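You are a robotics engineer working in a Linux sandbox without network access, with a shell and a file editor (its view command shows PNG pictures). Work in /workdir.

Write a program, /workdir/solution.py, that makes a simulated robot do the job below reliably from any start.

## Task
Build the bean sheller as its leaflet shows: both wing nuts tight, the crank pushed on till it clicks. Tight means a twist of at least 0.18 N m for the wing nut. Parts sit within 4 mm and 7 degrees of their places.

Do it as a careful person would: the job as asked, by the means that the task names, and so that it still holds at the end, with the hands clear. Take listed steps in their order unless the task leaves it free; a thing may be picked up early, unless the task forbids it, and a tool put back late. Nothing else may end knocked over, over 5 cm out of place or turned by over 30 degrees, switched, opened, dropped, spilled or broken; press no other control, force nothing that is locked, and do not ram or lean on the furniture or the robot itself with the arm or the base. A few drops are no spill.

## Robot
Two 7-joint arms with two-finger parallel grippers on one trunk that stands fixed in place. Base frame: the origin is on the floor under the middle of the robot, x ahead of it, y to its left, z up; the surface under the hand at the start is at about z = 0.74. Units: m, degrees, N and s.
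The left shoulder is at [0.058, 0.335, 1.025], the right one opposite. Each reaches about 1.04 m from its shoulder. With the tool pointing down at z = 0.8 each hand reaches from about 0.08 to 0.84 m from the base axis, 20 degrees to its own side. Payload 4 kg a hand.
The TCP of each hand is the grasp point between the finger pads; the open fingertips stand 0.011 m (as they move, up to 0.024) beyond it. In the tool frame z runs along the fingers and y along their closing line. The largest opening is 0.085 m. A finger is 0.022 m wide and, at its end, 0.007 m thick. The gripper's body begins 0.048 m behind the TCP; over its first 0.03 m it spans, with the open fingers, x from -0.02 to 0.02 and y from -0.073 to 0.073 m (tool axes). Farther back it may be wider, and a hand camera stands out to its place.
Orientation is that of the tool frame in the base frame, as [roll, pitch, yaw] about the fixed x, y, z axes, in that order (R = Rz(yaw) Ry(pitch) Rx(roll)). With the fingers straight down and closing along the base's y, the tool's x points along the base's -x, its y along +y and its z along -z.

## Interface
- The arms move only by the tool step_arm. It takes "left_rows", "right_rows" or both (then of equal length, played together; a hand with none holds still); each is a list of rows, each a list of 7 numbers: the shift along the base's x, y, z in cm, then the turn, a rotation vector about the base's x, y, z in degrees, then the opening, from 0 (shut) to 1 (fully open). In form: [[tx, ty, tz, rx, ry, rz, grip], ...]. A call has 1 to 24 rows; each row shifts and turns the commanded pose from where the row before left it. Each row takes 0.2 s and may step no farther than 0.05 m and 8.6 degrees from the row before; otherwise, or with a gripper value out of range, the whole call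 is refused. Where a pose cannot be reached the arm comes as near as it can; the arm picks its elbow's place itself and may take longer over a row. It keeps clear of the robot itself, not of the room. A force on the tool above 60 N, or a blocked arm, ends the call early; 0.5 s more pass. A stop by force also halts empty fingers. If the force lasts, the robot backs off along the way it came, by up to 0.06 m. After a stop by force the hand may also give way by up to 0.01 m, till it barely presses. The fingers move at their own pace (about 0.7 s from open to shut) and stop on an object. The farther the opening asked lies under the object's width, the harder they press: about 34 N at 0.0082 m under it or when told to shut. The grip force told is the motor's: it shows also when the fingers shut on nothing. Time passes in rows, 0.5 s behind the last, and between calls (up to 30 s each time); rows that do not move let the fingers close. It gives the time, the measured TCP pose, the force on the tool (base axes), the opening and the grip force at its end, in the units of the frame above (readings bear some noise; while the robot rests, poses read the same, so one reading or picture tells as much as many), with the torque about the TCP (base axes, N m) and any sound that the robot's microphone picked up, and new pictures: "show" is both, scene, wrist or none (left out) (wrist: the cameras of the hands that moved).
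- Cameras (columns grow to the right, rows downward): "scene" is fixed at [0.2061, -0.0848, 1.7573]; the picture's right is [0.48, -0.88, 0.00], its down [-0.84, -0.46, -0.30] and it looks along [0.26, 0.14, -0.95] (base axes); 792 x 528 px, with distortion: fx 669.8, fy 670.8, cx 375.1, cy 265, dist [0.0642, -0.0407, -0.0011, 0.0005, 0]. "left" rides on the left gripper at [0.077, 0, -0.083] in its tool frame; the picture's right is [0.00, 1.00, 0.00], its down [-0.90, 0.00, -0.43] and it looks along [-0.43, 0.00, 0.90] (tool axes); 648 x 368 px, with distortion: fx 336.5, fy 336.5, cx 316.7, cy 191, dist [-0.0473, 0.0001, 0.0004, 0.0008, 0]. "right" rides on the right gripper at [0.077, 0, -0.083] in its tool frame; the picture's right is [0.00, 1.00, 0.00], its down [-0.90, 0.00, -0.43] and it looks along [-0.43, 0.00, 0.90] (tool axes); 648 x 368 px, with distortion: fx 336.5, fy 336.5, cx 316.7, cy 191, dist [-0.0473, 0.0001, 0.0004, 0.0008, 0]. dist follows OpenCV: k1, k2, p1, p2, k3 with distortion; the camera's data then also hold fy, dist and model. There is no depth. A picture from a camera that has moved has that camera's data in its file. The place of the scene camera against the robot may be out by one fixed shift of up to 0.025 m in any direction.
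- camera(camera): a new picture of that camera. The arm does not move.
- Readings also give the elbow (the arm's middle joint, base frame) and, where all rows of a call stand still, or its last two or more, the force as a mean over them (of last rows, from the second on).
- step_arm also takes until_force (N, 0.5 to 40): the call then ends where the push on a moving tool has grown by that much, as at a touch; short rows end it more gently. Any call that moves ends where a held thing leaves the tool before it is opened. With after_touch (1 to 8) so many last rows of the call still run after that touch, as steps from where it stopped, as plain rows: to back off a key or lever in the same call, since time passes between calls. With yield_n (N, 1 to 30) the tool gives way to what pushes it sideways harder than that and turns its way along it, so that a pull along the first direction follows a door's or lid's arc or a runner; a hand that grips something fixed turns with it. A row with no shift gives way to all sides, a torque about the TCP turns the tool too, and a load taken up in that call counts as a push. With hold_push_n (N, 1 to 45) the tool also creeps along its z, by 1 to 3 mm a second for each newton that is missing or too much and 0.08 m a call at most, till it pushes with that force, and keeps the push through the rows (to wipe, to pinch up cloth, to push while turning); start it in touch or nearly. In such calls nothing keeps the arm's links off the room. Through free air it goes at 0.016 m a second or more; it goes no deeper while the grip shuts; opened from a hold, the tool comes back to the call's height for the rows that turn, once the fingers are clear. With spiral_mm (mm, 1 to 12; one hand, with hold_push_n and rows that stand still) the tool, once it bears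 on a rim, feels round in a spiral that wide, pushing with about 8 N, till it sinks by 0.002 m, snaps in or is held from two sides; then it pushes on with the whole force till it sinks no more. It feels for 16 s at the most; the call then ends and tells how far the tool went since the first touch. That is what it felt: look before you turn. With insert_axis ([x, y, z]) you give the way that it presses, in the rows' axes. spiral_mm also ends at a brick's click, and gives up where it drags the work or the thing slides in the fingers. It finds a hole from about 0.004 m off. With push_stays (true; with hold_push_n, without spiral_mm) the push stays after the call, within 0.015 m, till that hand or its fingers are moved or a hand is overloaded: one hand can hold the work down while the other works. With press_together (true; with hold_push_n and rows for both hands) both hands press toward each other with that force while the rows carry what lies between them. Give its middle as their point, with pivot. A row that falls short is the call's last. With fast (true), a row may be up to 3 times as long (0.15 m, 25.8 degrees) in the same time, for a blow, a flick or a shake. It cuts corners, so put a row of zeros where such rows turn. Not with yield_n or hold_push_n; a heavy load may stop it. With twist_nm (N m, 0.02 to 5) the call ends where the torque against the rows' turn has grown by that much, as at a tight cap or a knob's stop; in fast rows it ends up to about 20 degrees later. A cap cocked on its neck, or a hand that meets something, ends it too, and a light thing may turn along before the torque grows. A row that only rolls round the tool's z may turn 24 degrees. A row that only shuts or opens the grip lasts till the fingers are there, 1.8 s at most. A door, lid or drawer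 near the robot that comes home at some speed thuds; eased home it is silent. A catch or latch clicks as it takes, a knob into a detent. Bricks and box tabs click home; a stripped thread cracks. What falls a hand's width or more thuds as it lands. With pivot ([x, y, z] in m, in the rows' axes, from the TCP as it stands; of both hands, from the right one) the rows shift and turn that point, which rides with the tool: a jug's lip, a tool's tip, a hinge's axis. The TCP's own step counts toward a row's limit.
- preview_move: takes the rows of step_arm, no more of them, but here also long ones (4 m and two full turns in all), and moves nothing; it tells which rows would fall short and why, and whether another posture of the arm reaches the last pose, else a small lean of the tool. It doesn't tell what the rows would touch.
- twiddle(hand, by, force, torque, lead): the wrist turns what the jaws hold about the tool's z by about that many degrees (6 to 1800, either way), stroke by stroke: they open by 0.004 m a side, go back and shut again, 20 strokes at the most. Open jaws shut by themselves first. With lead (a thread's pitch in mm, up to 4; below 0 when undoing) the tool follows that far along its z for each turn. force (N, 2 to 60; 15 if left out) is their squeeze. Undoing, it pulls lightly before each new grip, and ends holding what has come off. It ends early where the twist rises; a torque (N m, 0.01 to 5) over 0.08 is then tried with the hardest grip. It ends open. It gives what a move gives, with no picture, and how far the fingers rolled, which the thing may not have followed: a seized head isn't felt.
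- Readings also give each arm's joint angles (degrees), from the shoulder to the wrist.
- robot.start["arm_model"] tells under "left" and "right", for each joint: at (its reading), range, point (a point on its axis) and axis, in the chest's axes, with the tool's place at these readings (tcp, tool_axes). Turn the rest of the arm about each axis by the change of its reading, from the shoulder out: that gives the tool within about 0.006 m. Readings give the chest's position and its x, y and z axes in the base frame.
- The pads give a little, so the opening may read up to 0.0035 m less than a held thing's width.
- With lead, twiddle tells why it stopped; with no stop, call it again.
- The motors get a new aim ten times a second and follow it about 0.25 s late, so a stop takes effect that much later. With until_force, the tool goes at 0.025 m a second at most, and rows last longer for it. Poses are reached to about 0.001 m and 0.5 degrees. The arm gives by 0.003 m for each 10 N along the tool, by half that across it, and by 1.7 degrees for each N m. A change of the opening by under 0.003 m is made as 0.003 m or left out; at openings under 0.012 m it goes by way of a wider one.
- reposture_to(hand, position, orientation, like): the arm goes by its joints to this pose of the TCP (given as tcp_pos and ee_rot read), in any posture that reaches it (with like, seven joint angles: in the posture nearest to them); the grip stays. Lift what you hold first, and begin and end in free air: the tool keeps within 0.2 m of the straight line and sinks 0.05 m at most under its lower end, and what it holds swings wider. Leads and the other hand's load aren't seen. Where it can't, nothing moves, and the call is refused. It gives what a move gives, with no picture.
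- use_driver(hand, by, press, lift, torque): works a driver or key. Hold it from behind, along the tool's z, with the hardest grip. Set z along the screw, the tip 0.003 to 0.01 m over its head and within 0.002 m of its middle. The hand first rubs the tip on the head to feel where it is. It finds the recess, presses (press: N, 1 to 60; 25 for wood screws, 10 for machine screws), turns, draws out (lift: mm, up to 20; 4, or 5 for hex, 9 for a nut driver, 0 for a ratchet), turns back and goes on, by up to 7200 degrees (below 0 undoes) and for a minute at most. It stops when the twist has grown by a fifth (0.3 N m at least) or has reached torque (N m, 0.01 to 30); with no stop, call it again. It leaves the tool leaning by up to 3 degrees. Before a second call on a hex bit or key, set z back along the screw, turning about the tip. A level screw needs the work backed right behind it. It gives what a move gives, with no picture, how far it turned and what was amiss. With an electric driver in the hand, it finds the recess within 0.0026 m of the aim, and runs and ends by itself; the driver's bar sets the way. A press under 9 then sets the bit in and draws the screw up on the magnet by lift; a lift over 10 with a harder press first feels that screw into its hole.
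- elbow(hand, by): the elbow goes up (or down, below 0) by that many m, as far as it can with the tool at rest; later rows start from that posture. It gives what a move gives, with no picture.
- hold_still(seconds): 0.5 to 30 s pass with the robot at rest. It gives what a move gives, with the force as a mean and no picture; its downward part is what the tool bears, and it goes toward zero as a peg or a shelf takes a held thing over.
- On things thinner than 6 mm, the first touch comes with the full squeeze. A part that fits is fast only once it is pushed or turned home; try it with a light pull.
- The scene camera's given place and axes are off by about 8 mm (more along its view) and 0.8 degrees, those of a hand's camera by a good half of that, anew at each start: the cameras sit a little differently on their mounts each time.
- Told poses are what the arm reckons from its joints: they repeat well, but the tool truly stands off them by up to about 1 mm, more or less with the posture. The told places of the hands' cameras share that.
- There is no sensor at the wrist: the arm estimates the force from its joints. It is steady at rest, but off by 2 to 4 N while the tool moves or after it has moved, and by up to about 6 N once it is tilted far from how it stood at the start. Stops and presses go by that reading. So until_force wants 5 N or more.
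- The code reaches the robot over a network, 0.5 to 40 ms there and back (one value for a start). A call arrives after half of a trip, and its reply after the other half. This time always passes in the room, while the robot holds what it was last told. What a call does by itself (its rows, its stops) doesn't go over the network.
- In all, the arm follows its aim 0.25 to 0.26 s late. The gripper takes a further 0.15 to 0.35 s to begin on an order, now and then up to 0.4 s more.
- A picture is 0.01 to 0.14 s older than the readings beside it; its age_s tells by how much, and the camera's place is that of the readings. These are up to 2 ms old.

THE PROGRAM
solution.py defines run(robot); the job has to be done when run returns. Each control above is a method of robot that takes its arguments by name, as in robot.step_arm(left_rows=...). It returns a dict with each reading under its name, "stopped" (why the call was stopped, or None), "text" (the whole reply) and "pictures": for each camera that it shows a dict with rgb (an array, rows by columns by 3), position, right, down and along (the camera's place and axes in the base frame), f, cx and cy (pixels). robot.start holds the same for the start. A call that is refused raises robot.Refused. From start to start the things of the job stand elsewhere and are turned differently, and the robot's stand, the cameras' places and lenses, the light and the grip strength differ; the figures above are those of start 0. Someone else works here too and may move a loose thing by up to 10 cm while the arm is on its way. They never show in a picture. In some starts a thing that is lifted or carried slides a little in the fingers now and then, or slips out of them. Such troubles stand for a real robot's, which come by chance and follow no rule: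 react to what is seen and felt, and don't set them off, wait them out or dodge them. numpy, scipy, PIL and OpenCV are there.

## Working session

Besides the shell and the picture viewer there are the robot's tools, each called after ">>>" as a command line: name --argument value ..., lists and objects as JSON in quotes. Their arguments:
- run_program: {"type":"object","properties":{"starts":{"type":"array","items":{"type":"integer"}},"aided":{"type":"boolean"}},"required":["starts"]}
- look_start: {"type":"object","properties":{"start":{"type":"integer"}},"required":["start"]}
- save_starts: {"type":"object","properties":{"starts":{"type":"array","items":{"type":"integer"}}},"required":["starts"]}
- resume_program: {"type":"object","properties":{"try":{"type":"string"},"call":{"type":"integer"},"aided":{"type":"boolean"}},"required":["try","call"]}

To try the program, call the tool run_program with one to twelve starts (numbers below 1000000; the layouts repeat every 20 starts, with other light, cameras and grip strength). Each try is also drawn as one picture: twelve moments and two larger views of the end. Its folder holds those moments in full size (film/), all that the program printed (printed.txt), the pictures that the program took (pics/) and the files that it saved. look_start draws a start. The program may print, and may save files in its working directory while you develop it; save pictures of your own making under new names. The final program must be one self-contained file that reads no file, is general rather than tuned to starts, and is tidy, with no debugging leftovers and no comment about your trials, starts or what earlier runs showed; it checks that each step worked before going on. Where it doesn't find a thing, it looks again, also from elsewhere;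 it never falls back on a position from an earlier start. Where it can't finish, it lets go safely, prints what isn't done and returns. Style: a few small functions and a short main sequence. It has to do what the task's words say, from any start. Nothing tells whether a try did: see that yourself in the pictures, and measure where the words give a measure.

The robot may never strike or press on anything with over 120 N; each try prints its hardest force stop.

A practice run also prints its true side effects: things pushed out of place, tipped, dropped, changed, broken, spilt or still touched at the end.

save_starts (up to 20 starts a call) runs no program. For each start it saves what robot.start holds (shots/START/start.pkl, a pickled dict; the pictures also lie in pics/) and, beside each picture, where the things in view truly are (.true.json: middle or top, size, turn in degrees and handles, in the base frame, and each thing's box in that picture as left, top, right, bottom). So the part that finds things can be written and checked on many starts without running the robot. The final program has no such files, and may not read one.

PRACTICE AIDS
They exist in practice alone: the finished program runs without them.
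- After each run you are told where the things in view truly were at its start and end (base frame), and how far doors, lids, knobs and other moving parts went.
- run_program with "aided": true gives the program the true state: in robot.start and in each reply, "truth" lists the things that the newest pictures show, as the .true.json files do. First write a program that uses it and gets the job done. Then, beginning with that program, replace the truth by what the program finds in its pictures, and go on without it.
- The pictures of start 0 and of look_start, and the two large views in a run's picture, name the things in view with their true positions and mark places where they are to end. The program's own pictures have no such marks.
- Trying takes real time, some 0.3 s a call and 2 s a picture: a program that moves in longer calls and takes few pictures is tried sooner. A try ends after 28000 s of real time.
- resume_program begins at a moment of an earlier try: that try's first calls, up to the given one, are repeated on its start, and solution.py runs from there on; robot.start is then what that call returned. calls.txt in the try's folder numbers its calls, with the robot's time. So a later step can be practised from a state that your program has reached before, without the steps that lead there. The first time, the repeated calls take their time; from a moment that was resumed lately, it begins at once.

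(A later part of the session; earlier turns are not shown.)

```bash
cd /workdir/dev; cat src/30_view.py src/35_find.py
```

```text
# ---------------------------------------------------------------- pictures and edge fitting

DIRECTIONS = np.array([(np.cos(a), np.sin(a)) for a in np.arange(8) * np.pi / 8], np.float32)


class View:
    """One picture of a hand camera, freed of lens distortion, with the poses of the camera and of the tool."""

    def __init__(self, picture, tool, mount, opening):
        self.tool, self.mount, self.fingers = tool, mount, fingers(round(opening))
        self.K = np.array([[picture["f"], 0, picture["cx"]], [0, picture.get("fy", picture["f"]), picture["cy"]], [0, 0, 1]])
        self.height, self.width = picture["rgb"].shape[:2]
        dist = np.array(picture.get("dist", np.zeros(5)), float)
        maps = cv2.initUndistortRectifyMap(self.K, dist, None, self.K, (self.width, self.height), cv2.CV_32FC1)
        self.rgb = cv2.remap(np.ascontiguousarray(picture["rgb"]), *maps, cv2.INTER_CUBIC, borderMode=cv2.BORDER_REPLICATE)

    @property
    def camera(self):
        return self.tool @ self.mount

    @property
    def blockers(self):
        return [(self.fingers, self.tool)]

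    @cached_property
    def contrast(self):
        """Brightness and two colour differences, on a scale where shade counts about as much as light."""
        r, g, b = cv2.split(np.sqrt(cv2.GaussianBlur(self.rgb.astype(np.float32), (0, 0), 0.6) + 8) * 20)
        colour = cv2.GaussianBlur(cv2.merge([(r - g) * 1.6, ((r + g) / 2 - b) * 1.4]), (0, 0), 0.5)
        return np.dstack([(r + g + b) / 3, colour])

    @cached_property
    def edge_maps(self):
        """For each of the directions, how much more than its surroundings each pixel looks like an edge across it."""
        gx, gy = (cv2.Sobel(self.contrast, cv2.CV_32F, *order, scale=1 / 8) for order in ((1, 0), (0, 1)))
        xx, xy, yy = (np.einsum("ijk,ijk->ij", a, b) for a, b in ((gx, gx), (gx, gy), (gy, gy)))
        total = xx + yy + 1e-6
        strength = total / (total + 3 + 4 * np.median(total))
        maps = [((xx * c * c + 2 * xy * c * s + yy * s * s) / total) ** 4 * strength for c, s in DIRECTIONS]
        return np.array([cv2.GaussianBlur(m, (0, 0), 0.8) - 0.6 * cv2.blur(m, (13, 13)) for m in maps])

    @cached_property
    def soft_edge_maps(self):
        return np.array([cv2.GaussianBlur(layer, (0, 0), 2) for layer in self.edge_maps])

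    @cached_property
    def tints(self):
        """How much each pixel has each tint, from -1 to 1, judged against the bare wood round it."""
        plain = self.outline([(BOARD, pose())]) > self.outline([(BASE, pose()), (EASEL, pose((150, -20, TABLE))), *self.blockers])
        r, g, b = cv2.split(np.log(cv2.GaussianBlur(self.rgb.astype(np.float32), (0, 0), 0.8) + 6))
        colour = cv2.merge([r - g, g - b, (r + g + b) / 3])
        small, plain = colour[2::4, 2::4], plain[2::4, 2::4]
        wood = np.median(small[plain], axis=0) if plain.sum() > 200 else np.float32([0.12, 0.15, 4.8])
        for _ in range(4):
            bare = plain & (np.abs(small - wood)[..., :2].sum(2) < 0.12)
            change = cv2.GaussianBlur(np.dstack([small - wood, np.ones_like(small[..., 0])]) * bare[..., None], (0, 0), 6)
            wood = wood + change[..., :3] / (change[..., 3:] + 0.1)
        red, yellow, light = cv2.split(colour - cv2.resize(wood, (self.width, self.height)))
        grey = np.minimum((-red - yellow - 0.14) / 0.08, (red + 0.38) / 0.08)
        tints = {"red": (red - 0.3) / 0.15, "green": (-red - 0.35) / 0.1, "yellow": (yellow - 0.17) / 0.1, "steel": grey,
                 "white": np.minimum(grey, light / 0.15), "black": np.minimum(grey, (-light - 0.1) / 0.15)}
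        return {name: np.clip(value, -1, 1) for name, value in tints.items()}

    def outline(self, solids):
        """A mask of the pixels that the solids cover."""
        mask = np.zeros((self.height, self.width), np.uint8)
        for shape, T in solids:
            ahead = apply(inv(self.camera) @ T, shape.corners)[:, 2] > 10
            pixels = np.clip(self.project(apply(T, shape.corners)) * 16, -2 ** 18, 2 ** 18).astype(np.int32)
            for corners, front in zip(np.split(pixels, shape.starts), np.split(ahead, shape.starts)):
                if front.any():
                    cv2.fillConvexPoly(mask, cv2.convexHull(corners[front]), 1, shift=4)
        return mask

    def gather(self, maps, layers, points, shifts):
        """The values of the maps' layers at the points: a row for each point and a column for each shift of it."""
        q, moves = apply(inv(self.camera), points).astype(np.float32), (shifts @ self.camera[:3, :3]).astype(np.float32)
        depth = np.maximum(q[:, 2:] + moves[:, 2], 1)
        u, v = ((q[:, k:k + 1] + moves[:, k]) / depth * float(self.K[k, k]) + float(self.K[k, 2]) for k in (0, 1))
        v = np.clip(v, 0, self.height - 1) + np.float32(layers * self.height).reshape(-1, 1)
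        return cv2.remap(maps.reshape(-1, self.width), u, v, cv2.INTER_LINEAR) if len(points) else u

    def project(self, points):
        q = apply(inv(self.camera), points)
        return q[..., :2] / np.maximum(q[..., 2:], 1) * np.diag(self.K)[:2] + self.K[:2, 2]

    def rays(self, pixels):
        flat = (np.asarray(pixels, float) - self.K[:2, 2]) / np.diag(self.K)[:2]
        return unit(np.insert(flat, 2, 1, axis=-1) @ self.camera[:3, :3].T)

    def on_level(self, pixels, z):
        eye, rays = self.camera[:3, 3], self.rays(pixels)
        return eye + rays * ((z - eye[2]) / np.minimum(rays[..., 2:], -1e-3))

    def covers(self, pixels, margin=4):
        return np.all((pixels > margin) & (pixels < (self.width - 1 - margin, self.height - 1 - margin)), axis=-1)

    def edge_points(self, shape, T, others=(), crude=False):
        """The points and tangents of the shape's edges that this view should show."""
        eye = self.camera[:3, 3]
        local_eye, rows = apply(inv(T), eye), shape.lines
        facing = np.einsum("nkj,nj->nk", rows[:, 6:12].reshape(-1, 2, 3), unit(local_eye - rows[:, :3]))
        rows = rows[np.where(rows[:, 12] > 0, facing[:, 0] * facing[:, 1] < 0, facing.max(1) > 0.05)]
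        rows = rows[self.covers(self.project(apply(T, rows[:, :3])))]
        rows = rows[~shape.hides(rows[:, :3], local_eye)]
        points, tangents = apply(T, rows[:, :3]), rows[:, 3:6] @ T[:3, :3].T
        for other, place in [] if crude else [*others, *self.blockers]:
            sight, centre = unit(points - eye), apply(place, other.centre) - eye
            near = np.flatnonzero(np.linalg.norm(np.cross(sight, centre), axis=1) < other.radius)
            hidden = near[other.hides(apply(inv(place), points[near]), apply(inv(place), eye))]
            points, tangents = np.delete(points, hidden, 0), np.delete(tangents, hidden, 0)
        return points, tangents

    def shows(self, shape, T, others):
        """Whether most of the shape would be in plain sight at T."""
        whole = self.covers(self.project(apply(T, shape.corners))).all()
        return whole and len(self.edge_points(shape, T, others)[0]) > 0.7 * len(self.edge_points(shape, T, crude=True)[0])

    def across(self, points, tangents):
        """Pixels, edge normals in the picture, and the gradients of the pixel offset along these by the points."""
        pixels = self.project(points)
        along = unit(self.project(points + 0.1 * tangents) - pixels)
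        normals = np.c_[-along[:, 1], along[:, 0]]
        q = apply(inv(self.camera), points)
        scaled = normals * np.diag(self.K)[:2] / q[:, 2:]
        return pixels, normals, np.c_[scaled, -np.sum(scaled * q[:, :2], 1) / q[:, 2]] @ self.camera[:3, :3].T

    def shift_scores(self, points, tangents, reach):
        """How well these edges lie on the picture's, for each shift in the picture by up to so many pixels."""
        pixels, normals, _ = self.across(points, tangents)
        padded, total = np.pad(self.edge_maps, ((0, 0), (reach, reach), (reach, reach))), np.zeros((2 * reach + 1,) * 2)
        for (x, y), direction in zip(np.round(pixels).astype(int), np.abs(normals @ DIRECTIONS.T).argmax(1)):
            total += padded[direction, y:y + 2 * reach + 1, x:x + 2 * reach + 1]
        return total

    def find_edges(self, pixels, normals, reach):
        """How far along each normal the best edge lies (pixels), and its strength from 0 to 1."""
        steps = np.arange(-reach - 1, reach + 1.01, 0.5)
        grid = (pixels[:, None] + normals[:, None] * steps[:, None]).astype(np.float32)
        side = np.c_[normals[:, 1], -normals[:, 0]][:, None].astype(np.float32)
        profile = sum(cv2.remap(self.contrast, grid + side * s, None, cv2.INTER_LINEAR, borderMode=cv2.BORDER_REPLICATE)
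                      for s in (-1, 0, 1)) / 3
        slope = np.linalg.norm(profile[:, 2:] - profile[:, :-2], axis=2)
        before, here, after = slope[:, :-2], slope[:, 1:-1], slope[:, 2:]
        strength = here ** 2 / (here ** 2 + 6 ** 2) * ((here >= before) & (here >= after))
        i = np.arange(len(pixels)), np.argmax(strength * np.exp(-0.5 * (steps[2:-2] / (0.7 * reach)) ** 2), axis=1)
        bend = np.minimum(before[i] - 2 * here[i] + after[i], -1e-6)
        return steps[2:-2][i[1]] + np.clip(0.25 * (before[i] - after[i]) / bend, -0.25, 0.25), strength[i]


def edge_terms(view, points, tangents, reach):
    """Points, gradients, pixel offsets and robust weights of the edges found near the given ones."""
    if not len(points):
        return points, points, np.zeros(0), np.zeros(0)
    pixels, normals, gradients = view.across(points, tangents)
    offsets, strength = view.find_edges(pixels, normals, reach)
    return points, gradients, offsets, strength / (1 + (offsets / (0.4 * reach)) ** 2) ** 2


def twist_rows(points, gradients, origin):
    return np.c_[gradients, np.cross(points - origin, gradients)]


def spread(mm, degrees):
    """The stiffness of a prior with these standard deviations (one, or one for each axis)."""
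    return 1 / np.r_[np.broadcast_to(mm, 3), np.radians(np.broadcast_to(degrees, 3))] ** 2


def fit(shape, T, views, others=(), reaches=(6, 6, 4, 4, 3, 2, 2, 2), prior=spread(30, 60), pivot=np.zeros(3)):
    """The pose near T at which the shape's edges lie on those in the views, and the share of them that do."""
    anchor = T = T @ pose(pivot)
    for k, reach in enumerate(reaches):
        if k % 2 == 0:
            seen, seen_at = [view.edge_points(shape, T @ pose(-pivot), others) for view in views], T
        moved = T @ inv(seen_at)
        terms = [edge_terms(view, apply(moved, p), t @ moved[:3, :3].T, reach) for view, (p, t) in zip(views, seen)]
        points, gradients, offsets, weights = map(np.concatenate, zip(*terms))
        J = twist_rows(points, gradients, T[:3, 3])
        JW = J.T * weights * 0.5
        T = twisted(T, np.linalg.solve(JW @ J + np.diag(prior), JW @ offsets + prior * offset(T, anchor)))
    return T @ pose(-pivot), weights.sum() / (len(weights) + 10)


def support(shape, T, views, others=(), shifts=None):
    """How clearly the views show the shape's edges at T; or, more loosely, at each shift of T."""
    total, count = 0, 12
    for view in views:
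        points, tangents = view.edge_points(shape, T, others)
        directions = np.abs(view.across(points, tangents)[1] @ DIRECTIONS.T).argmax(1)
        maps, moves = (view.edge_maps, np.zeros((1, 3))) if shifts is None else (view.soft_edge_maps, shifts)
        total, count = total + view.gather(maps, directions, points, moves).sum(0), count + len(points)
    return (total[0] if shifts is None else total) / count


def locate(shape, trials, shifts, views, others, prior, pivot=np.zeros(3), doubt=0.012):
    """The best fit from the trial poses and their shifts, with its support.

    The first trial is the expected pose; each mm from it counts against a fit by doubt.
    """
    scores = np.array([support(shape, T, views, others, shifts) for T in trials]) - doubt / 3 * np.linalg.norm(shifts, axis=1)
    starts = [trials[0], *(shifted(trials[k], shifts[scores[k].argmax()]) for k in np.argsort(-scores.max(1))[:3])]
    fits = [fit(shape, T, views, others, (5, 4, 3, 3, 2, 2), prior, pivot)[0] for T in starts]
    supports = np.array([support(shape, T, views, others) for T in fits])
    best = np.argmax(supports - [doubt * np.linalg.norm(apply(T - trials[0], shape.corners), axis=1).mean() for T in fits])
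    return fits[best], supports[best]


def shift_terms(views, shape, poses, reach):
    """Like edge_terms for each view, but from the one shift in the picture that suits all these views best."""
    edges = [view.edge_points(shape, T) for view, T in zip(views, poses)]
    scores = sum(view.shift_scores(*seen, reach) for view, seen in zip(views, edges))
    shift = np.array(np.unravel_index(scores.argmax(), scores.shape))[::-1] - reach
    across = [view.across(*seen) for view, seen in zip(views, edges)]
    return [(points, gradients, normals @ shift, np.full(len(points), 0.3)) for (points, _), (_, normals, gradients) in zip(edges, across)]


def calibrate(T, views, reaches=(40, 12, 8, 6, 5, 4, 4, 3, 3, 3, 2, 2, 2, 2)):
    """Fits the base, near T, together with the mount of the camera that took the views; corrects that mount in place."""
    mount, anchor, nominal = views[0].mount, T, views[0].mount.copy()
    stiffness = np.r_[spread((30, 30, 5), (0.05, 0.05, 5)), spread(5, 0.6)]
    for reach in reaches:
        if reach > 6:
            base = [shift_terms([view], BASE, [T], reach)[0] for view in views]
            tips = [shift_terms(views, pad, [view.tool for view in views], reach) for pad in OPEN_PADS]
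        else:
            base = [edge_terms(view, *view.edge_points(BASE, T), reach) for view in views]
            tips = [[edge_terms(view, *view.edge_points(pad, view.tool), reach) for view in views] for pad in OPEN_PADS]
        H, g = np.diag(stiffness), stiffness * np.r_[offset(T, anchor), offset(mount, nominal)]
        for terms in [base, *tips]:
            for view, (points, gradients, offsets, weights) in zip(views, terms):
                by_camera = twist_rows(points, gradients, view.camera[:3, 3]) @ np.kron(np.eye(2), view.tool[:3, :3])
                J = np.c_[twist_rows(points, gradients, T[:3, 3]) * (terms is base), -by_camera]
                JW = J.T * weights * (0.2 if terms is base else 0.4 / len(views))
                H, g = H + JW @ J, g + JW @ offsets
        step = np.linalg.solve(H, g)
        T, mount[:] = twisted(T, step[:6]), twisted(mount, step[6:])
    return T, np.concatenate([weights for *_, weights in base]).mean()


# ---------------------------------------------------------------- finding parts

def grid(*spans):
    return np.stack(np.meshgrid(*spans, indexing="ij"), -1).reshape(-1, len(spans))


def smooth(image, sigma):
    for _ in range(2):
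        image = cv2.blur(image, (1 + 2 * round(1.2 * sigma),) * 2)
    return image


def mat_depth(points):
    """How far inside the mat's rim the points lie, along x and along y."""
    return np.minimum(points[..., :2] - (MAT_X[0], MAT_Y[0]), (MAT_X[1], MAT_Y[1]) - points[..., :2])


def upright(up):
    """The least turn that takes this direction to the vertical."""
    return turn(np.cross(up, Z) + 1e-9 * X, np.degrees(np.arccos(np.clip(up[2], -1, 1))))


def resting(kind, R, point, level):
    """The pose with the middle of the tinted pieces over the point and the lowest corner on the level."""
    return pose(np.r_[(point - R @ kind.patch.centre)[:2], level - (kind.shape.corners @ R[2]).min()], R)


def resting_poses(kind, point):
    """Each way that the part may lie near the point: flat (with its levels) or leaning on the mat's rim."""
    depth, reach = mat_depth(point), min(kind.shape.radius, 30)
    levels = [TABLE] * int(depth.min() < reach) + sorted({MAT, MAT + kind.perch}) * int(depth.min() > -reach)
    levels += [0] * int(BASE.distance(np.r_[point[:2], -1][None])[0] < 0)
    rim = np.eye(3)[depth.argmin()] * np.sign(point[depth.argmin()])
    leans = [turn(np.cross(Z, rim), np.degrees(np.arctan(9 / kind.shape.radius)))] * int(abs(depth.min()) < 0.8 * kind.shape.radius)
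    for up in kind.rests:
        period = kind.period(up)
        for yaw in np.linspace(0, period, round(period / np.clip(280 / kind.shape.radius, 5, 15)), endpoint=False):
            R = turn(Z, yaw) @ upright(up)
            yield resting(kind, R, point, 0), levels, False
            yield from ((resting(kind, lean @ R, point, 0), [TABLE + 1], True) for lean in leans)


FLAT, LEANING, ANYHOW = spread((10, 10, 0.5), (0.7, 0.7, 20)), spread((10, 10, 3), (8, 8, 20)), spread(10, 15)


class Search:
    """Looks for one kind of part in some views, leaving out what known things cover."""

    def __init__(self, kind, views, known):
        self.kind, self.views, self.known, self.maps = kind, views, known, {}
        self.free = [1 - cv2.dilate(view.outline(known + view.blockers), np.ones((3, 3), np.uint8)) for view in views]
        for free in self.free:
            free[[0, -1]] = 0
        self.tint = [view.tints[kind.tint] * free for view, free in zip(views, self.free)]

    def edges(self, k, sigma):
        if (k, sigma) not in self.maps:
            layers = np.array([smooth(layer, sigma) for layer in self.views[k].edge_maps])
            self.maps[k, sigma] = (layers * (1 + sigma / 2) - 0.08) * self.free[k]
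        return self.maps[k, sigma]

    def seeds(self, middle, reach):
        """Points within reach of the middle that have the part's tint in all views, the likeliest first."""
        kind, size = self.kind, np.prod(self.kind.patch.high - self.kind.patch.low) ** (1 / 3)
        heights = {round(apply(resting(kind, upright(up), X, level), kind.patch.centre)[2] / 10) * 10
                   for up in kind.rests for level in (TABLE, MAT + kind.perch)}
        cells = grid(*(np.arange(-r, r + 1, 5.0) + m for m, r in zip(middle, reach)), sorted(heights))
        votes, seen = np.zeros(len(cells)), np.full(len(cells), 0.7)
        for view, tint, free in zip(self.views, self.tint, self.free):
            pixels = view.project(cells)
            inside = view.covers(pixels)
            x, y = pixels[inside].astype(int).T
            blur = 0.25 * size * view.K[0, 0] / (view.camera[2, 3] + 40)
            free = np.float32(free * view.outline([(BOARD, pose())]))
            tinted = np.maximum(tint, 0)
            core, halo, weight, edgy = (smooth(image, blur * k)[y, x]
                                        for image, k in ((tinted * free, 1), (tinted, 3), (free, 1), (view.edge_maps.max(0), 2)))
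            votes[inside] += np.sqrt(np.maximum(core - 0.8 * halo, 0) * np.clip(edgy / 0.1, 0, 1))
            seen[inside] += weight * 0.8 + 0.2
        votes /= seen
        while votes.max() > 0.2:
            seed = peak = cells[votes.argmax()]
            for _ in range(3):
                near = np.linalg.norm(cells - seed, axis=1) < kind.patch.radius
                seed = np.average(cells[near], axis=0, weights=votes[near] ** 4)
            votes[np.linalg.norm((cells - peak)[:, :2], axis=1) < 0.7 * size + 8] = 0
            yield seed

    def best_views(self, point, count=4):
        """The indices of the views that show the point most freely and closely."""
        near = point + grid((-1, 0, 1), (-1, 0, 1), (0,)) * 0.6 * self.kind.patch.radius
        worth = [view.gather(np.float32(free), np.zeros(9), near, np.zeros((1, 3))).mean() ** 2 / np.linalg.norm(view.camera[:3, 3] - point)
                 for view, free in zip(self.views, self.free)]
        return [k for k in np.argsort(worth)[::-1][:count] if worth[k] > 0.15 * max(worth)]

    def evidence(self, T, chosen, shifts=np.zeros((1, 3)), most=400, blur=0):
        """For each shift of T, the sums of the edges' and the tint's evidence; and the most that either could be."""
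        sums, full, centre = np.zeros((2, len(shifts))), np.full(2, 1e-6), apply(T, self.kind.patch.centre)
        for k in chosen:
            view = self.views[k]
            scale = view.K[0, 0] / np.linalg.norm(view.camera[:3, 3] - centre)
            points, tangents = view.edge_points(self.kind.shape, T, crude=True)
            step = 1 + len(points) // most
            directions = np.abs(view.across(points[::step], tangents[::step])[1] @ DIRECTIONS.T).argmax(1)
            sums[0] += view.gather(self.edges(k, round(blur * 336 / (view.camera[2, 3] + 40))), directions, points[::step], shifts).sum(0) * step * self.kind.shape.spacing * scale
            stride = max(2, round(scale * self.kind.patch.radius / (0.4 * np.sqrt(most))))
            inside = view.on_level(np.argwhere(view.outline([(self.kind.patch, T)])[::stride, ::stride])[:, ::-1] * stride, centre[2])
            sums[1] += view.gather(self.tint[k], np.zeros(len(inside)), inside, shifts).sum(0) * stride ** 2 / scale / 16
            full += len(points) * self.kind.shape.spacing * scale, len(inside) * stride ** 2 / scale / 16
        return sums, full

    def place(self, seed, reach=None):
        """The pose near the seed that suits the views best, its score, and how well edges and tint agree with it."""
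        kind, chosen = self.kind, self.best_views(seed)
        span = np.arange(-1, 1.01, 1 / 7) * (reach or np.clip(0.5 * kind.shape.radius, 10, 24))
        trials = []
        for T, levels, leaning in resting_poses(kind, seed):
            shifts = grid(levels, span, span)[:, ::-1]
            scores = self.evidence(T, chosen[:3], shifts, 120, 0.3 * (span[1] - span[0]))[0].sum(0)
            trials += [(row.max(), shifted(T, moves[row.argmax()]), leaning)
                       for row, moves in zip(np.split(scores, len(levels)), np.split(shifts, len(levels)))]
        results = [self.settle(T, chosen, LEANING if leaning else FLAT) for _, T, leaning in sorted(trials, key=lambda trial: -trial[0])[:8]]
        best = max(results, key=lambda result: result[0])
        return max(best, self.settle(best[1], chosen, ANYHOW), key=lambda result: result[0])

    def settle(self, T, chosen, prior):
        T = fit(self.kind.shape, T, [self.views[k] for k in chosen], self.known, (6, 4, 3, 3, 2, 2), prior)[0]
        sums, full = self.evidence(T, chosen)
        return sums.sum() * (1 if prior is FLAT else 0.95), T, sums[:, 0] / full


def find_leaflet(views):
    """The leaflet's pose and the share of its edges that the views bear out."""
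    search, fits = Search(LEAFLET, views, [(BASE, pose())]), []
    trials = [pose((170, 20, TABLE), turn(Z, yaw)) for yaw in range(-14, 15, 2)]
    shifts = grid(np.arange(-120, 121, 4), np.arange(-51, 52, 3), [0])[:, (1, 0, 2)]
    scores = np.array([search.evidence(T, range(len(views)), shifts, 150, 1.5)[0].T @ (1, 0.2) for T in trials])
    for _ in range(8):
        k, i = np.unravel_index(scores.argmax(), scores.shape)
        fits.append(fit(SHEET, shifted(trials[k], shifts[i]), views, prior=spread((10, 10, 0.3), (0.1, 1, 5))))
        scores[:, np.abs(shifts[:, 1] - shifts[i, 1]) < 9] = -np.inf
    return max(fits, key=lambda result: result[1])
```

```bash
cd /workdir/dev; cat src/40_kin.py src/50_arm.py
```

```text
# ---------------------------------------------------------------- arm kinematics

SWINGS = np.arange(-84, 85, 6)


def spin(axis, angles):
    """Rotation matrices about the axis 1 (y) or 2 (z) for an array of angles in radians."""
    i, j = (2, 0) if axis == 1 else (0, 1)
    R = np.zeros(np.shape(angles) + (3, 3))
    R[..., axis, axis], R[..., i, i], R[..., j, j] = 1, np.cos(angles), np.cos(angles)
    R[..., j, i], R[..., i, j] = np.sin(angles), -np.sin(angles)
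    return R


class Chain:
    """An arm with a ball shoulder, an elbow and a ball wrist, taken from the robot's own description.

    frame is the pose of the robot's base on the bench, as this arm reckons it.
    """

    def __init__(self, model, chest):
        T, points, axes = pose(np.array(chest) * 1000), [], []
        for angle, point, axis in zip(model["at"], np.array(model["point"]) * 1000, model["axis"]):
            points.append(apply(T, point))
            axes.append(T[:3, :3] @ axis)
            T = T @ pose(point - turn(axis, -angle) @ point, turn(axis, -angle))
        self.points, self.axes = np.array(points), np.round(axes)
        self.home = T @ pose(np.array(model["tcp"]) * 1000, Rotation.from_matrix(np.array(model["tool_axes"]).T).as_matrix())
        self.limits, self.signs = np.array(model["range"]), self.axes.sum(1)
        self.shoulder = np.r_[points[0][:2], points[1][2]]
        self.upper, self.fore, self.hand = np.diff([points[1][2], points[3][2], points[5][2], self.home[2, 3]])
        self.frame = pose(-np.array(FIRST_GUESS))

    def forward(self, joints):
        """The tool's pose, and a point on each joint's axis with that axis."""
        T, points, axes = self.frame, [], []
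        for angle, point, axis in zip(joints, self.points, self.axes):
            points.append(apply(T, point))
            axes.append(T[:3, :3] @ axis)
            R = turn(axis, angle)
            T = T @ pose(point - R @ point, R)
        return T @ self.home, np.array(points), np.array(axes)

    def follow(self, joints, target, steps=4):
        """The joint angles at the target, reached with the least joint motion."""
        for k in range(steps + 2):
            T, points, axes = self.forward(joints)
            J = np.r_[np.cross(axes, T[:3, 3] - points).T / 1000, axes.T]
            twist = offset(T, target) * np.repeat([0.001, 1], 3) / max(1, steps - k)
            joints = joints + np.degrees(J.T @ np.linalg.solve(J @ J.T + 1e-5 * np.eye(6), twist))
        return joints

    def postures(self, T):
        """Rough joint angles that bring the tool to T, four for each elbow swing, and the elbow's places; None out of reach."""
        T = inv(self.frame) @ T
        span = T[:3, 3] - self.hand * T[:3, 2] - self.shoulder
        length = np.linalg.norm(span)
        along = (length ** 2 + self.upper ** 2 - self.fore ** 2) / (2 * length)
        if abs(along) >= self.upper:
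            return None
        side = unit(np.cross(Z, span))
        swing = np.radians(SWINGS)[:, None]
        upper = unit(span) * along + np.sqrt(self.upper ** 2 - along ** 2) * (np.cos(swing) * np.cross(unit(span), side) + np.sin(swing) * side)

        def aim(v):
            return np.arctan2(v[:, 1], v[:, 0]), np.arccos(np.clip(unit(v)[:, 2], -1, 1))

        a1, a2 = aim(upper)
        R = spin(2, a1) @ spin(1, a2)
        a3, a4 = aim(np.einsum("nji,nj->ni", R, span - upper))
        R = (R @ spin(2, a3) @ spin(1, a4)).transpose(0, 2, 1) @ T[:3, :3] @ self.home[:3, :3].T
        a5, a6 = aim(R[:, :, 2])
        q = np.degrees([a1, a2, a3, a4, a5, a6, np.arctan2(R[:, 2, 1], -R[:, 2, 0])]).T
        q = np.r_[q, q * (1, -1, 1, 1, 1, 1, 1) + (180, 0, 180, 0, 0, 0, 0)]
        q = np.r_[q, q * (1, 1, 1, 1, 1, -1, 1) + (0, 0, 0, 0, 180, 0, 180)]
        return (q * self.signs + 180) % 360 - 180, apply(self.frame, self.shoulder + upper)

    def slack(self, joints):
        """How far the joint nearest to an end of its range is from it."""
        return np.minimum(joints - self.limits[:, 0], self.limits[:, 1] - joints).min(-1)


# ---------------------------------------------------------------- moving an arm

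class Snag(Exception):
    """A step did not work."""


def hand_at(T, opening):
    return [(fingers(round(opening)), T), (HAND, T)]


LINK_RADII = np.repeat([65, 50], [10, 2])


def links(shoulder, elbows, wrist, tool):
    """Points along the upper arm, the forearm and the wrist, for each elbow place."""
    t = np.linspace(0, 1, 6)[1:, None, None]
    return np.concatenate([shoulder + t * (elbows - shoulder), elbows + t * (wrist - elbows),
                           wrist + t[:2] * (tool - wrist) + 0 * elbows])


class Arm:
    """One arm with its hand and camera. While it has a load, hold is that part's pose in the tool's frame."""

    def __init__(self, bench, name):
        self.bench, self.robot, self.name = bench, bench.robot, name
        self.side = 1 if name == "left" else -1
        self.chain = Chain(bench.robot.start["arm_model"][name], bench.robot.start["chest position"])
        self.mount, self.opening, self.load, self.hold = CAMERA.copy(), WIDEST, None, None
        self.snags, self.clicked = [], False

    def read(self, what):
        return np.array(self.bench.reading[f"{self.name}_{what}"])

    @property
    def tool(self):
        return self.chain.frame @ pose(self.read("tcp_pos") * 1000, Rotation.from_euler("xyz", self.read("ee_rot"), degrees=True).as_matrix())

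    @property
    def joints(self):
        return self.read("joint angles")

    @property
    def width(self):
        return float(self.read("gripper_width")) * 1000

    @property
    def force(self):
        return self.chain.frame[:3, :3] @ self.read("ft_force")

    @property
    def twist(self):
        """The torque against a turn about the tool's axis, in N m."""
        return -self.tool[:3, 2] @ self.chain.frame[:3, :3] @ self.read("wrist_torque")

    @property
    def carried(self):
        return self.tool @ self.hold

    @property
    def pinching(self):
        return self.width > self.opening + 1.7

    @property
    def other(self):
        return next(arm for arm in self.bench.arms if arm is not self)

    @property
    def home(self):
        return self.chain.frame @ pose((330, self.side * 370, 1080), turn(Z, -self.side * 20) @ DOWN)

    def body(self, T):
        """The hand, with what it holds, at the tool pose T."""
        return hand_at(T, self.width) + ([(self.load.kind.shape, T @ self.hold)] if self.load else [])

    def look(self):
        return View(self.robot.camera(camera=self.name)["pictures"][self.name], self.tool, self.mount, self.width)

    def play(self, twists, **options):
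        """Plays a row for each twist; tells why it was stopped, if it was."""
        to_base = self.chain.frame[:3, :3].T
        rows = [np.r_[to_base @ twist[:3] / 10, np.degrees(to_base @ twist[3:]), self.opening / WIDEST].tolist() for twist in twists]
        for first in range(0, len(rows), 24):
            reading = self.bench.reading = self.robot.step_arm(**{f"{self.name}_rows": rows[first:first + 24]}, **options)
            self.clicked |= bool(re.search("heard.*(snap|click)", reading["text"]))
            if self.load and not self.pinching:
                raise Snag(f"the {self.load.kind.name} has left the fingers")
            if reading["stopped"] and (self.load or "left the tool" not in reading["stopped"]):
                return reading["stopped"]
        return None

    def step(self, target, mm=40, degrees=8, **options):
        """Goes straight to the target by at most so much a row; tells why it was stopped, if it was."""
        distance, angle = apart(self.tool, target)
        count = int(np.ceil(max(distance / mm, angle / degrees, 1)))
        return self.play([offset(self.tool, target) / count] * count + [np.zeros(6)], **options)

    def shove(self, by):
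        """Shifts the tool's aim, however far the arm has given under a load."""
        self.play([np.r_[by, 0, 0, 0], np.zeros(6)])

    def roll(self, degrees, rate, sink=0, **options):
        """Turns the tool about its own axis by at most rate degrees a row; tells why it was stopped, if it was."""
        count, axis = int(np.ceil(abs(degrees) / rate)), self.tool[:3, 2]
        return self.play([np.r_[axis * sink, axis * np.radians(degrees)] / count] * count + [np.zeros(6)], **options)

    def carry(self, goal, mm, **options):
        return self.step(goal @ inv(self.hold), mm, **options)

    def move(self, target, mm=30, **options):
        for _ in range(3):
            if stopped := self.step(target, mm, **options):
                raise Snag(stopped)
            if apart(self.tool, target)[0] < 4:
                return
        raise Snag(f"the {self.name} hand fell short")

    def relax(self):
        """Gives way to whatever presses on the tool."""
        last = np.inf
        while 7 < (push := np.linalg.norm(self.force)) < last - 1:
            self.shove(self.force * min(0.25, 5 / push))
            last = push

    def settle(self, target):
        """Takes up what the joints' play has left of the way to the target."""
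        for _ in range(4):
            if np.any(np.array(apart(self.tool, target)) > (0.2, 0.15)):
                self.move(target)

    def grip(self, opening):
        self.opening = float(np.clip(opening, 0, WIDEST))
        self.play([np.zeros(6)])

    def reposture(self, target, joints, splits=3):
        T = inv(self.chain.frame) @ target
        try:
            self.bench.reading = self.robot.reposture_to(hand=self.name, position=(T[:3, 3] / 1000).tolist(), like=joints.tolist(),
                                                         orientation=Rotation.from_matrix(T[:3, :3]).as_euler("xyz", degrees=True).tolist())
        except self.robot.Refused as refusal:
            if not splits:
                raise Snag(str(refusal)) from None
            halfway = (self.joints + joints) / 2
            self.reposture(self.chain.forward(halfway)[0], halfway, splits - 1)
            return self.reposture(target, joints, splits - 1)
        if self.bench.reading["stopped"]:
            raise Snag(self.bench.reading["stopped"])

    def link_room(self, elbows, T):
        """The gap between the arm's links and large things or the other arm at its home, for each elbow place."""
        points = links(apply(self.chain.frame, self.chain.shoulder), elbows, backed(T, self.chain.hand)[:3, 3], T[:3, 3])
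        home = self.other.home
        gaps = [np.linalg.norm(points[:, :, None] - home[:3, 3] - np.outer(range(0, 401, 80), Z), axis=3).min(2) - 70]
        gaps += [shape.distance(apply(inv(place), points.reshape(-1, 3))).reshape(points.shape[:2]) for shape, place in self.bench.tall()]
        return np.min(gaps - LINK_RADII[:, None], axis=(0, 1))

    def reach(self, poses):
        """The cost of the best posture that serves for all these poses, and its joint angles at the first of them."""
        across = -self.side * apply(inv(self.chain.frame), poses[0][:3, 3])[1]
        cost, first = np.tile((SWINGS / 50) ** 2, 4) + max(0, across - 80) / 50, None
        for T in poses:
            if (fan := self.chain.postures(T)) is None:
                return np.inf, None
            q, room = fan[0], np.tile(self.link_room(fan[1], T), 4)
            first = q if first is None else first
            margins = np.c_[(self.chain.slack(q) - 5) / 20, (q[:, 3] - 16) / 25, (np.abs(q[:, 5]) - 8) / 20, room / 40]
            cost = cost + (4 * np.maximum(0, 1 - margins) ** 2).sum(1) / len(poses)
            cost[(margins.min(1) < 0) | (np.abs(q - first).max(1) > 120)] = np.inf
        cost = cost + np.abs(first - self.joints) @ (1, 1, 1, 1, 2, 2, 0.5) / 400
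        return cost.min(), first[np.argmin(cost)] if np.isfinite(cost.min()) else None

    def wariness(self, T):
        """The cost of trying again a tool pose at which this arm has met a snag."""
        return 4 * sum(np.all(np.array(apart(T, snag)) < (25, 25)) for snag in self.snags)

    def clear_swing(self, start, end, solids, gap):
        """Whether the hand and the links stay clear while the joints turn evenly from start to end."""
        for joints in np.linspace(start, end, 3 + int(np.abs(end - start).max() / 3))[1:-1]:
            T, points, _ = self.chain.forward(joints)
            if clearance(self.body(T), solids, gap) < gap or self.link_room(points[3:4], T)[0] < -10:
                return False
        return True

    def raised(self, T, joints, solids):
        """Poses above T that are well clear of the solids, with their heights and joint angles; drawn in where out of reach."""
        start = T
        for height in (0, 25, 50, 80, 115, 155, 200, 250):
            T = shifted(T, Z * (start[2, 3] + height - T[2, 3]))
            span = backed(T, self.chain.hand)[:3, 3] - apply(self.chain.frame, self.chain.shoulder)
            T = shifted(T, -unit(span * (1, 1, 0)) * max(0, np.linalg.norm(span) - 0.987 * (self.chain.upper + self.chain.fore)) * (height > 25))
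            joints = self.chain.follow(joints, T)
            if self.chain.slack(joints) < 2 or apart(self.chain.forward(joints)[0], T)[0] > 1:
                return
            if height and clearance(hand_at(T, self.width), solids, 0.1) < -1.5:
                return
            if clearance(self.body(T), solids, 14) >= 14:
                yield height, T, joints

    def route(self, target, joints, beside=()):
        """The lowest clear way to the target: up, across by the joints, down; above all loose parts if it can be."""
        solids = [*self.bench.solids(), *beside]
        ways = sorted(itertools.product(self.raised(self.tool, self.joints, solids), self.raised(target, joints, solids)),
                      key=lambda way: way[0][0] + way[1][0] + max(way[0][0], way[1][0]))
        for obstacles in (self.bench.halos() + solids, solids):
            for (_, up, q0), (_, over, q1) in ways:
                if self.clear_swing(q0, q1, obstacles, 13):
                    return up, over, q1
        return None

    def travel(self, target, joints=None, alone=True):
        """Goes to the target by a clear way; the other arm makes room first, if this one is to work alone."""
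        joints = self.reach([target])[1] if joints is None else joints
        if joints is None or not (way := self.route(target, joints, () if alone else self.other.body(self.other.tool))):
            raise Snag(f"no clear way for the {self.name} hand")
        up, over, joints = way
        if alone:
            self.other.park()
        if apart(self.tool, up)[0] > 1:
            self.move(up)
        self.reposture(over, joints)
        if apart(self.tool, target)[0] > 3:
            self.move(target)

    def look_at(self, point, distance, yaw=0, lean=0):
        """A view of the point from about that distance and side, or as near to that as the arm can get."""
        changes = itertools.product((0, 40, -40, 90), (0, 20, -20, 45, -45), (0, -12, 12, -25))
        for further, swung, leant in sorted(changes, key=lambda c: abs(c[0]) / 2 + abs(c[1]) + 1.5 * abs(c[2])):
            R = turn(Z, yaw + swung) @ turn(Y, lean + leant) @ DOWN
            T = pose(point - R @ (CAMERA[:3, 3] + (distance + further) * unit(np.array([-0.33, 0, 0.94]))), R)
            cost, joints = self.reach([T])
            if cost < 7 and clearance(self.body(T), self.bench.solids(), 15) >= 15 and self.route(T, joints):
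                self.travel(T, joints)
                return self.look()
        raise Snag(f"the {self.name} hand cannot get a view")

    def park(self):
        if apart(self.tool, self.home)[0] > 8:
            self.travel(self.home, alone=False)
```

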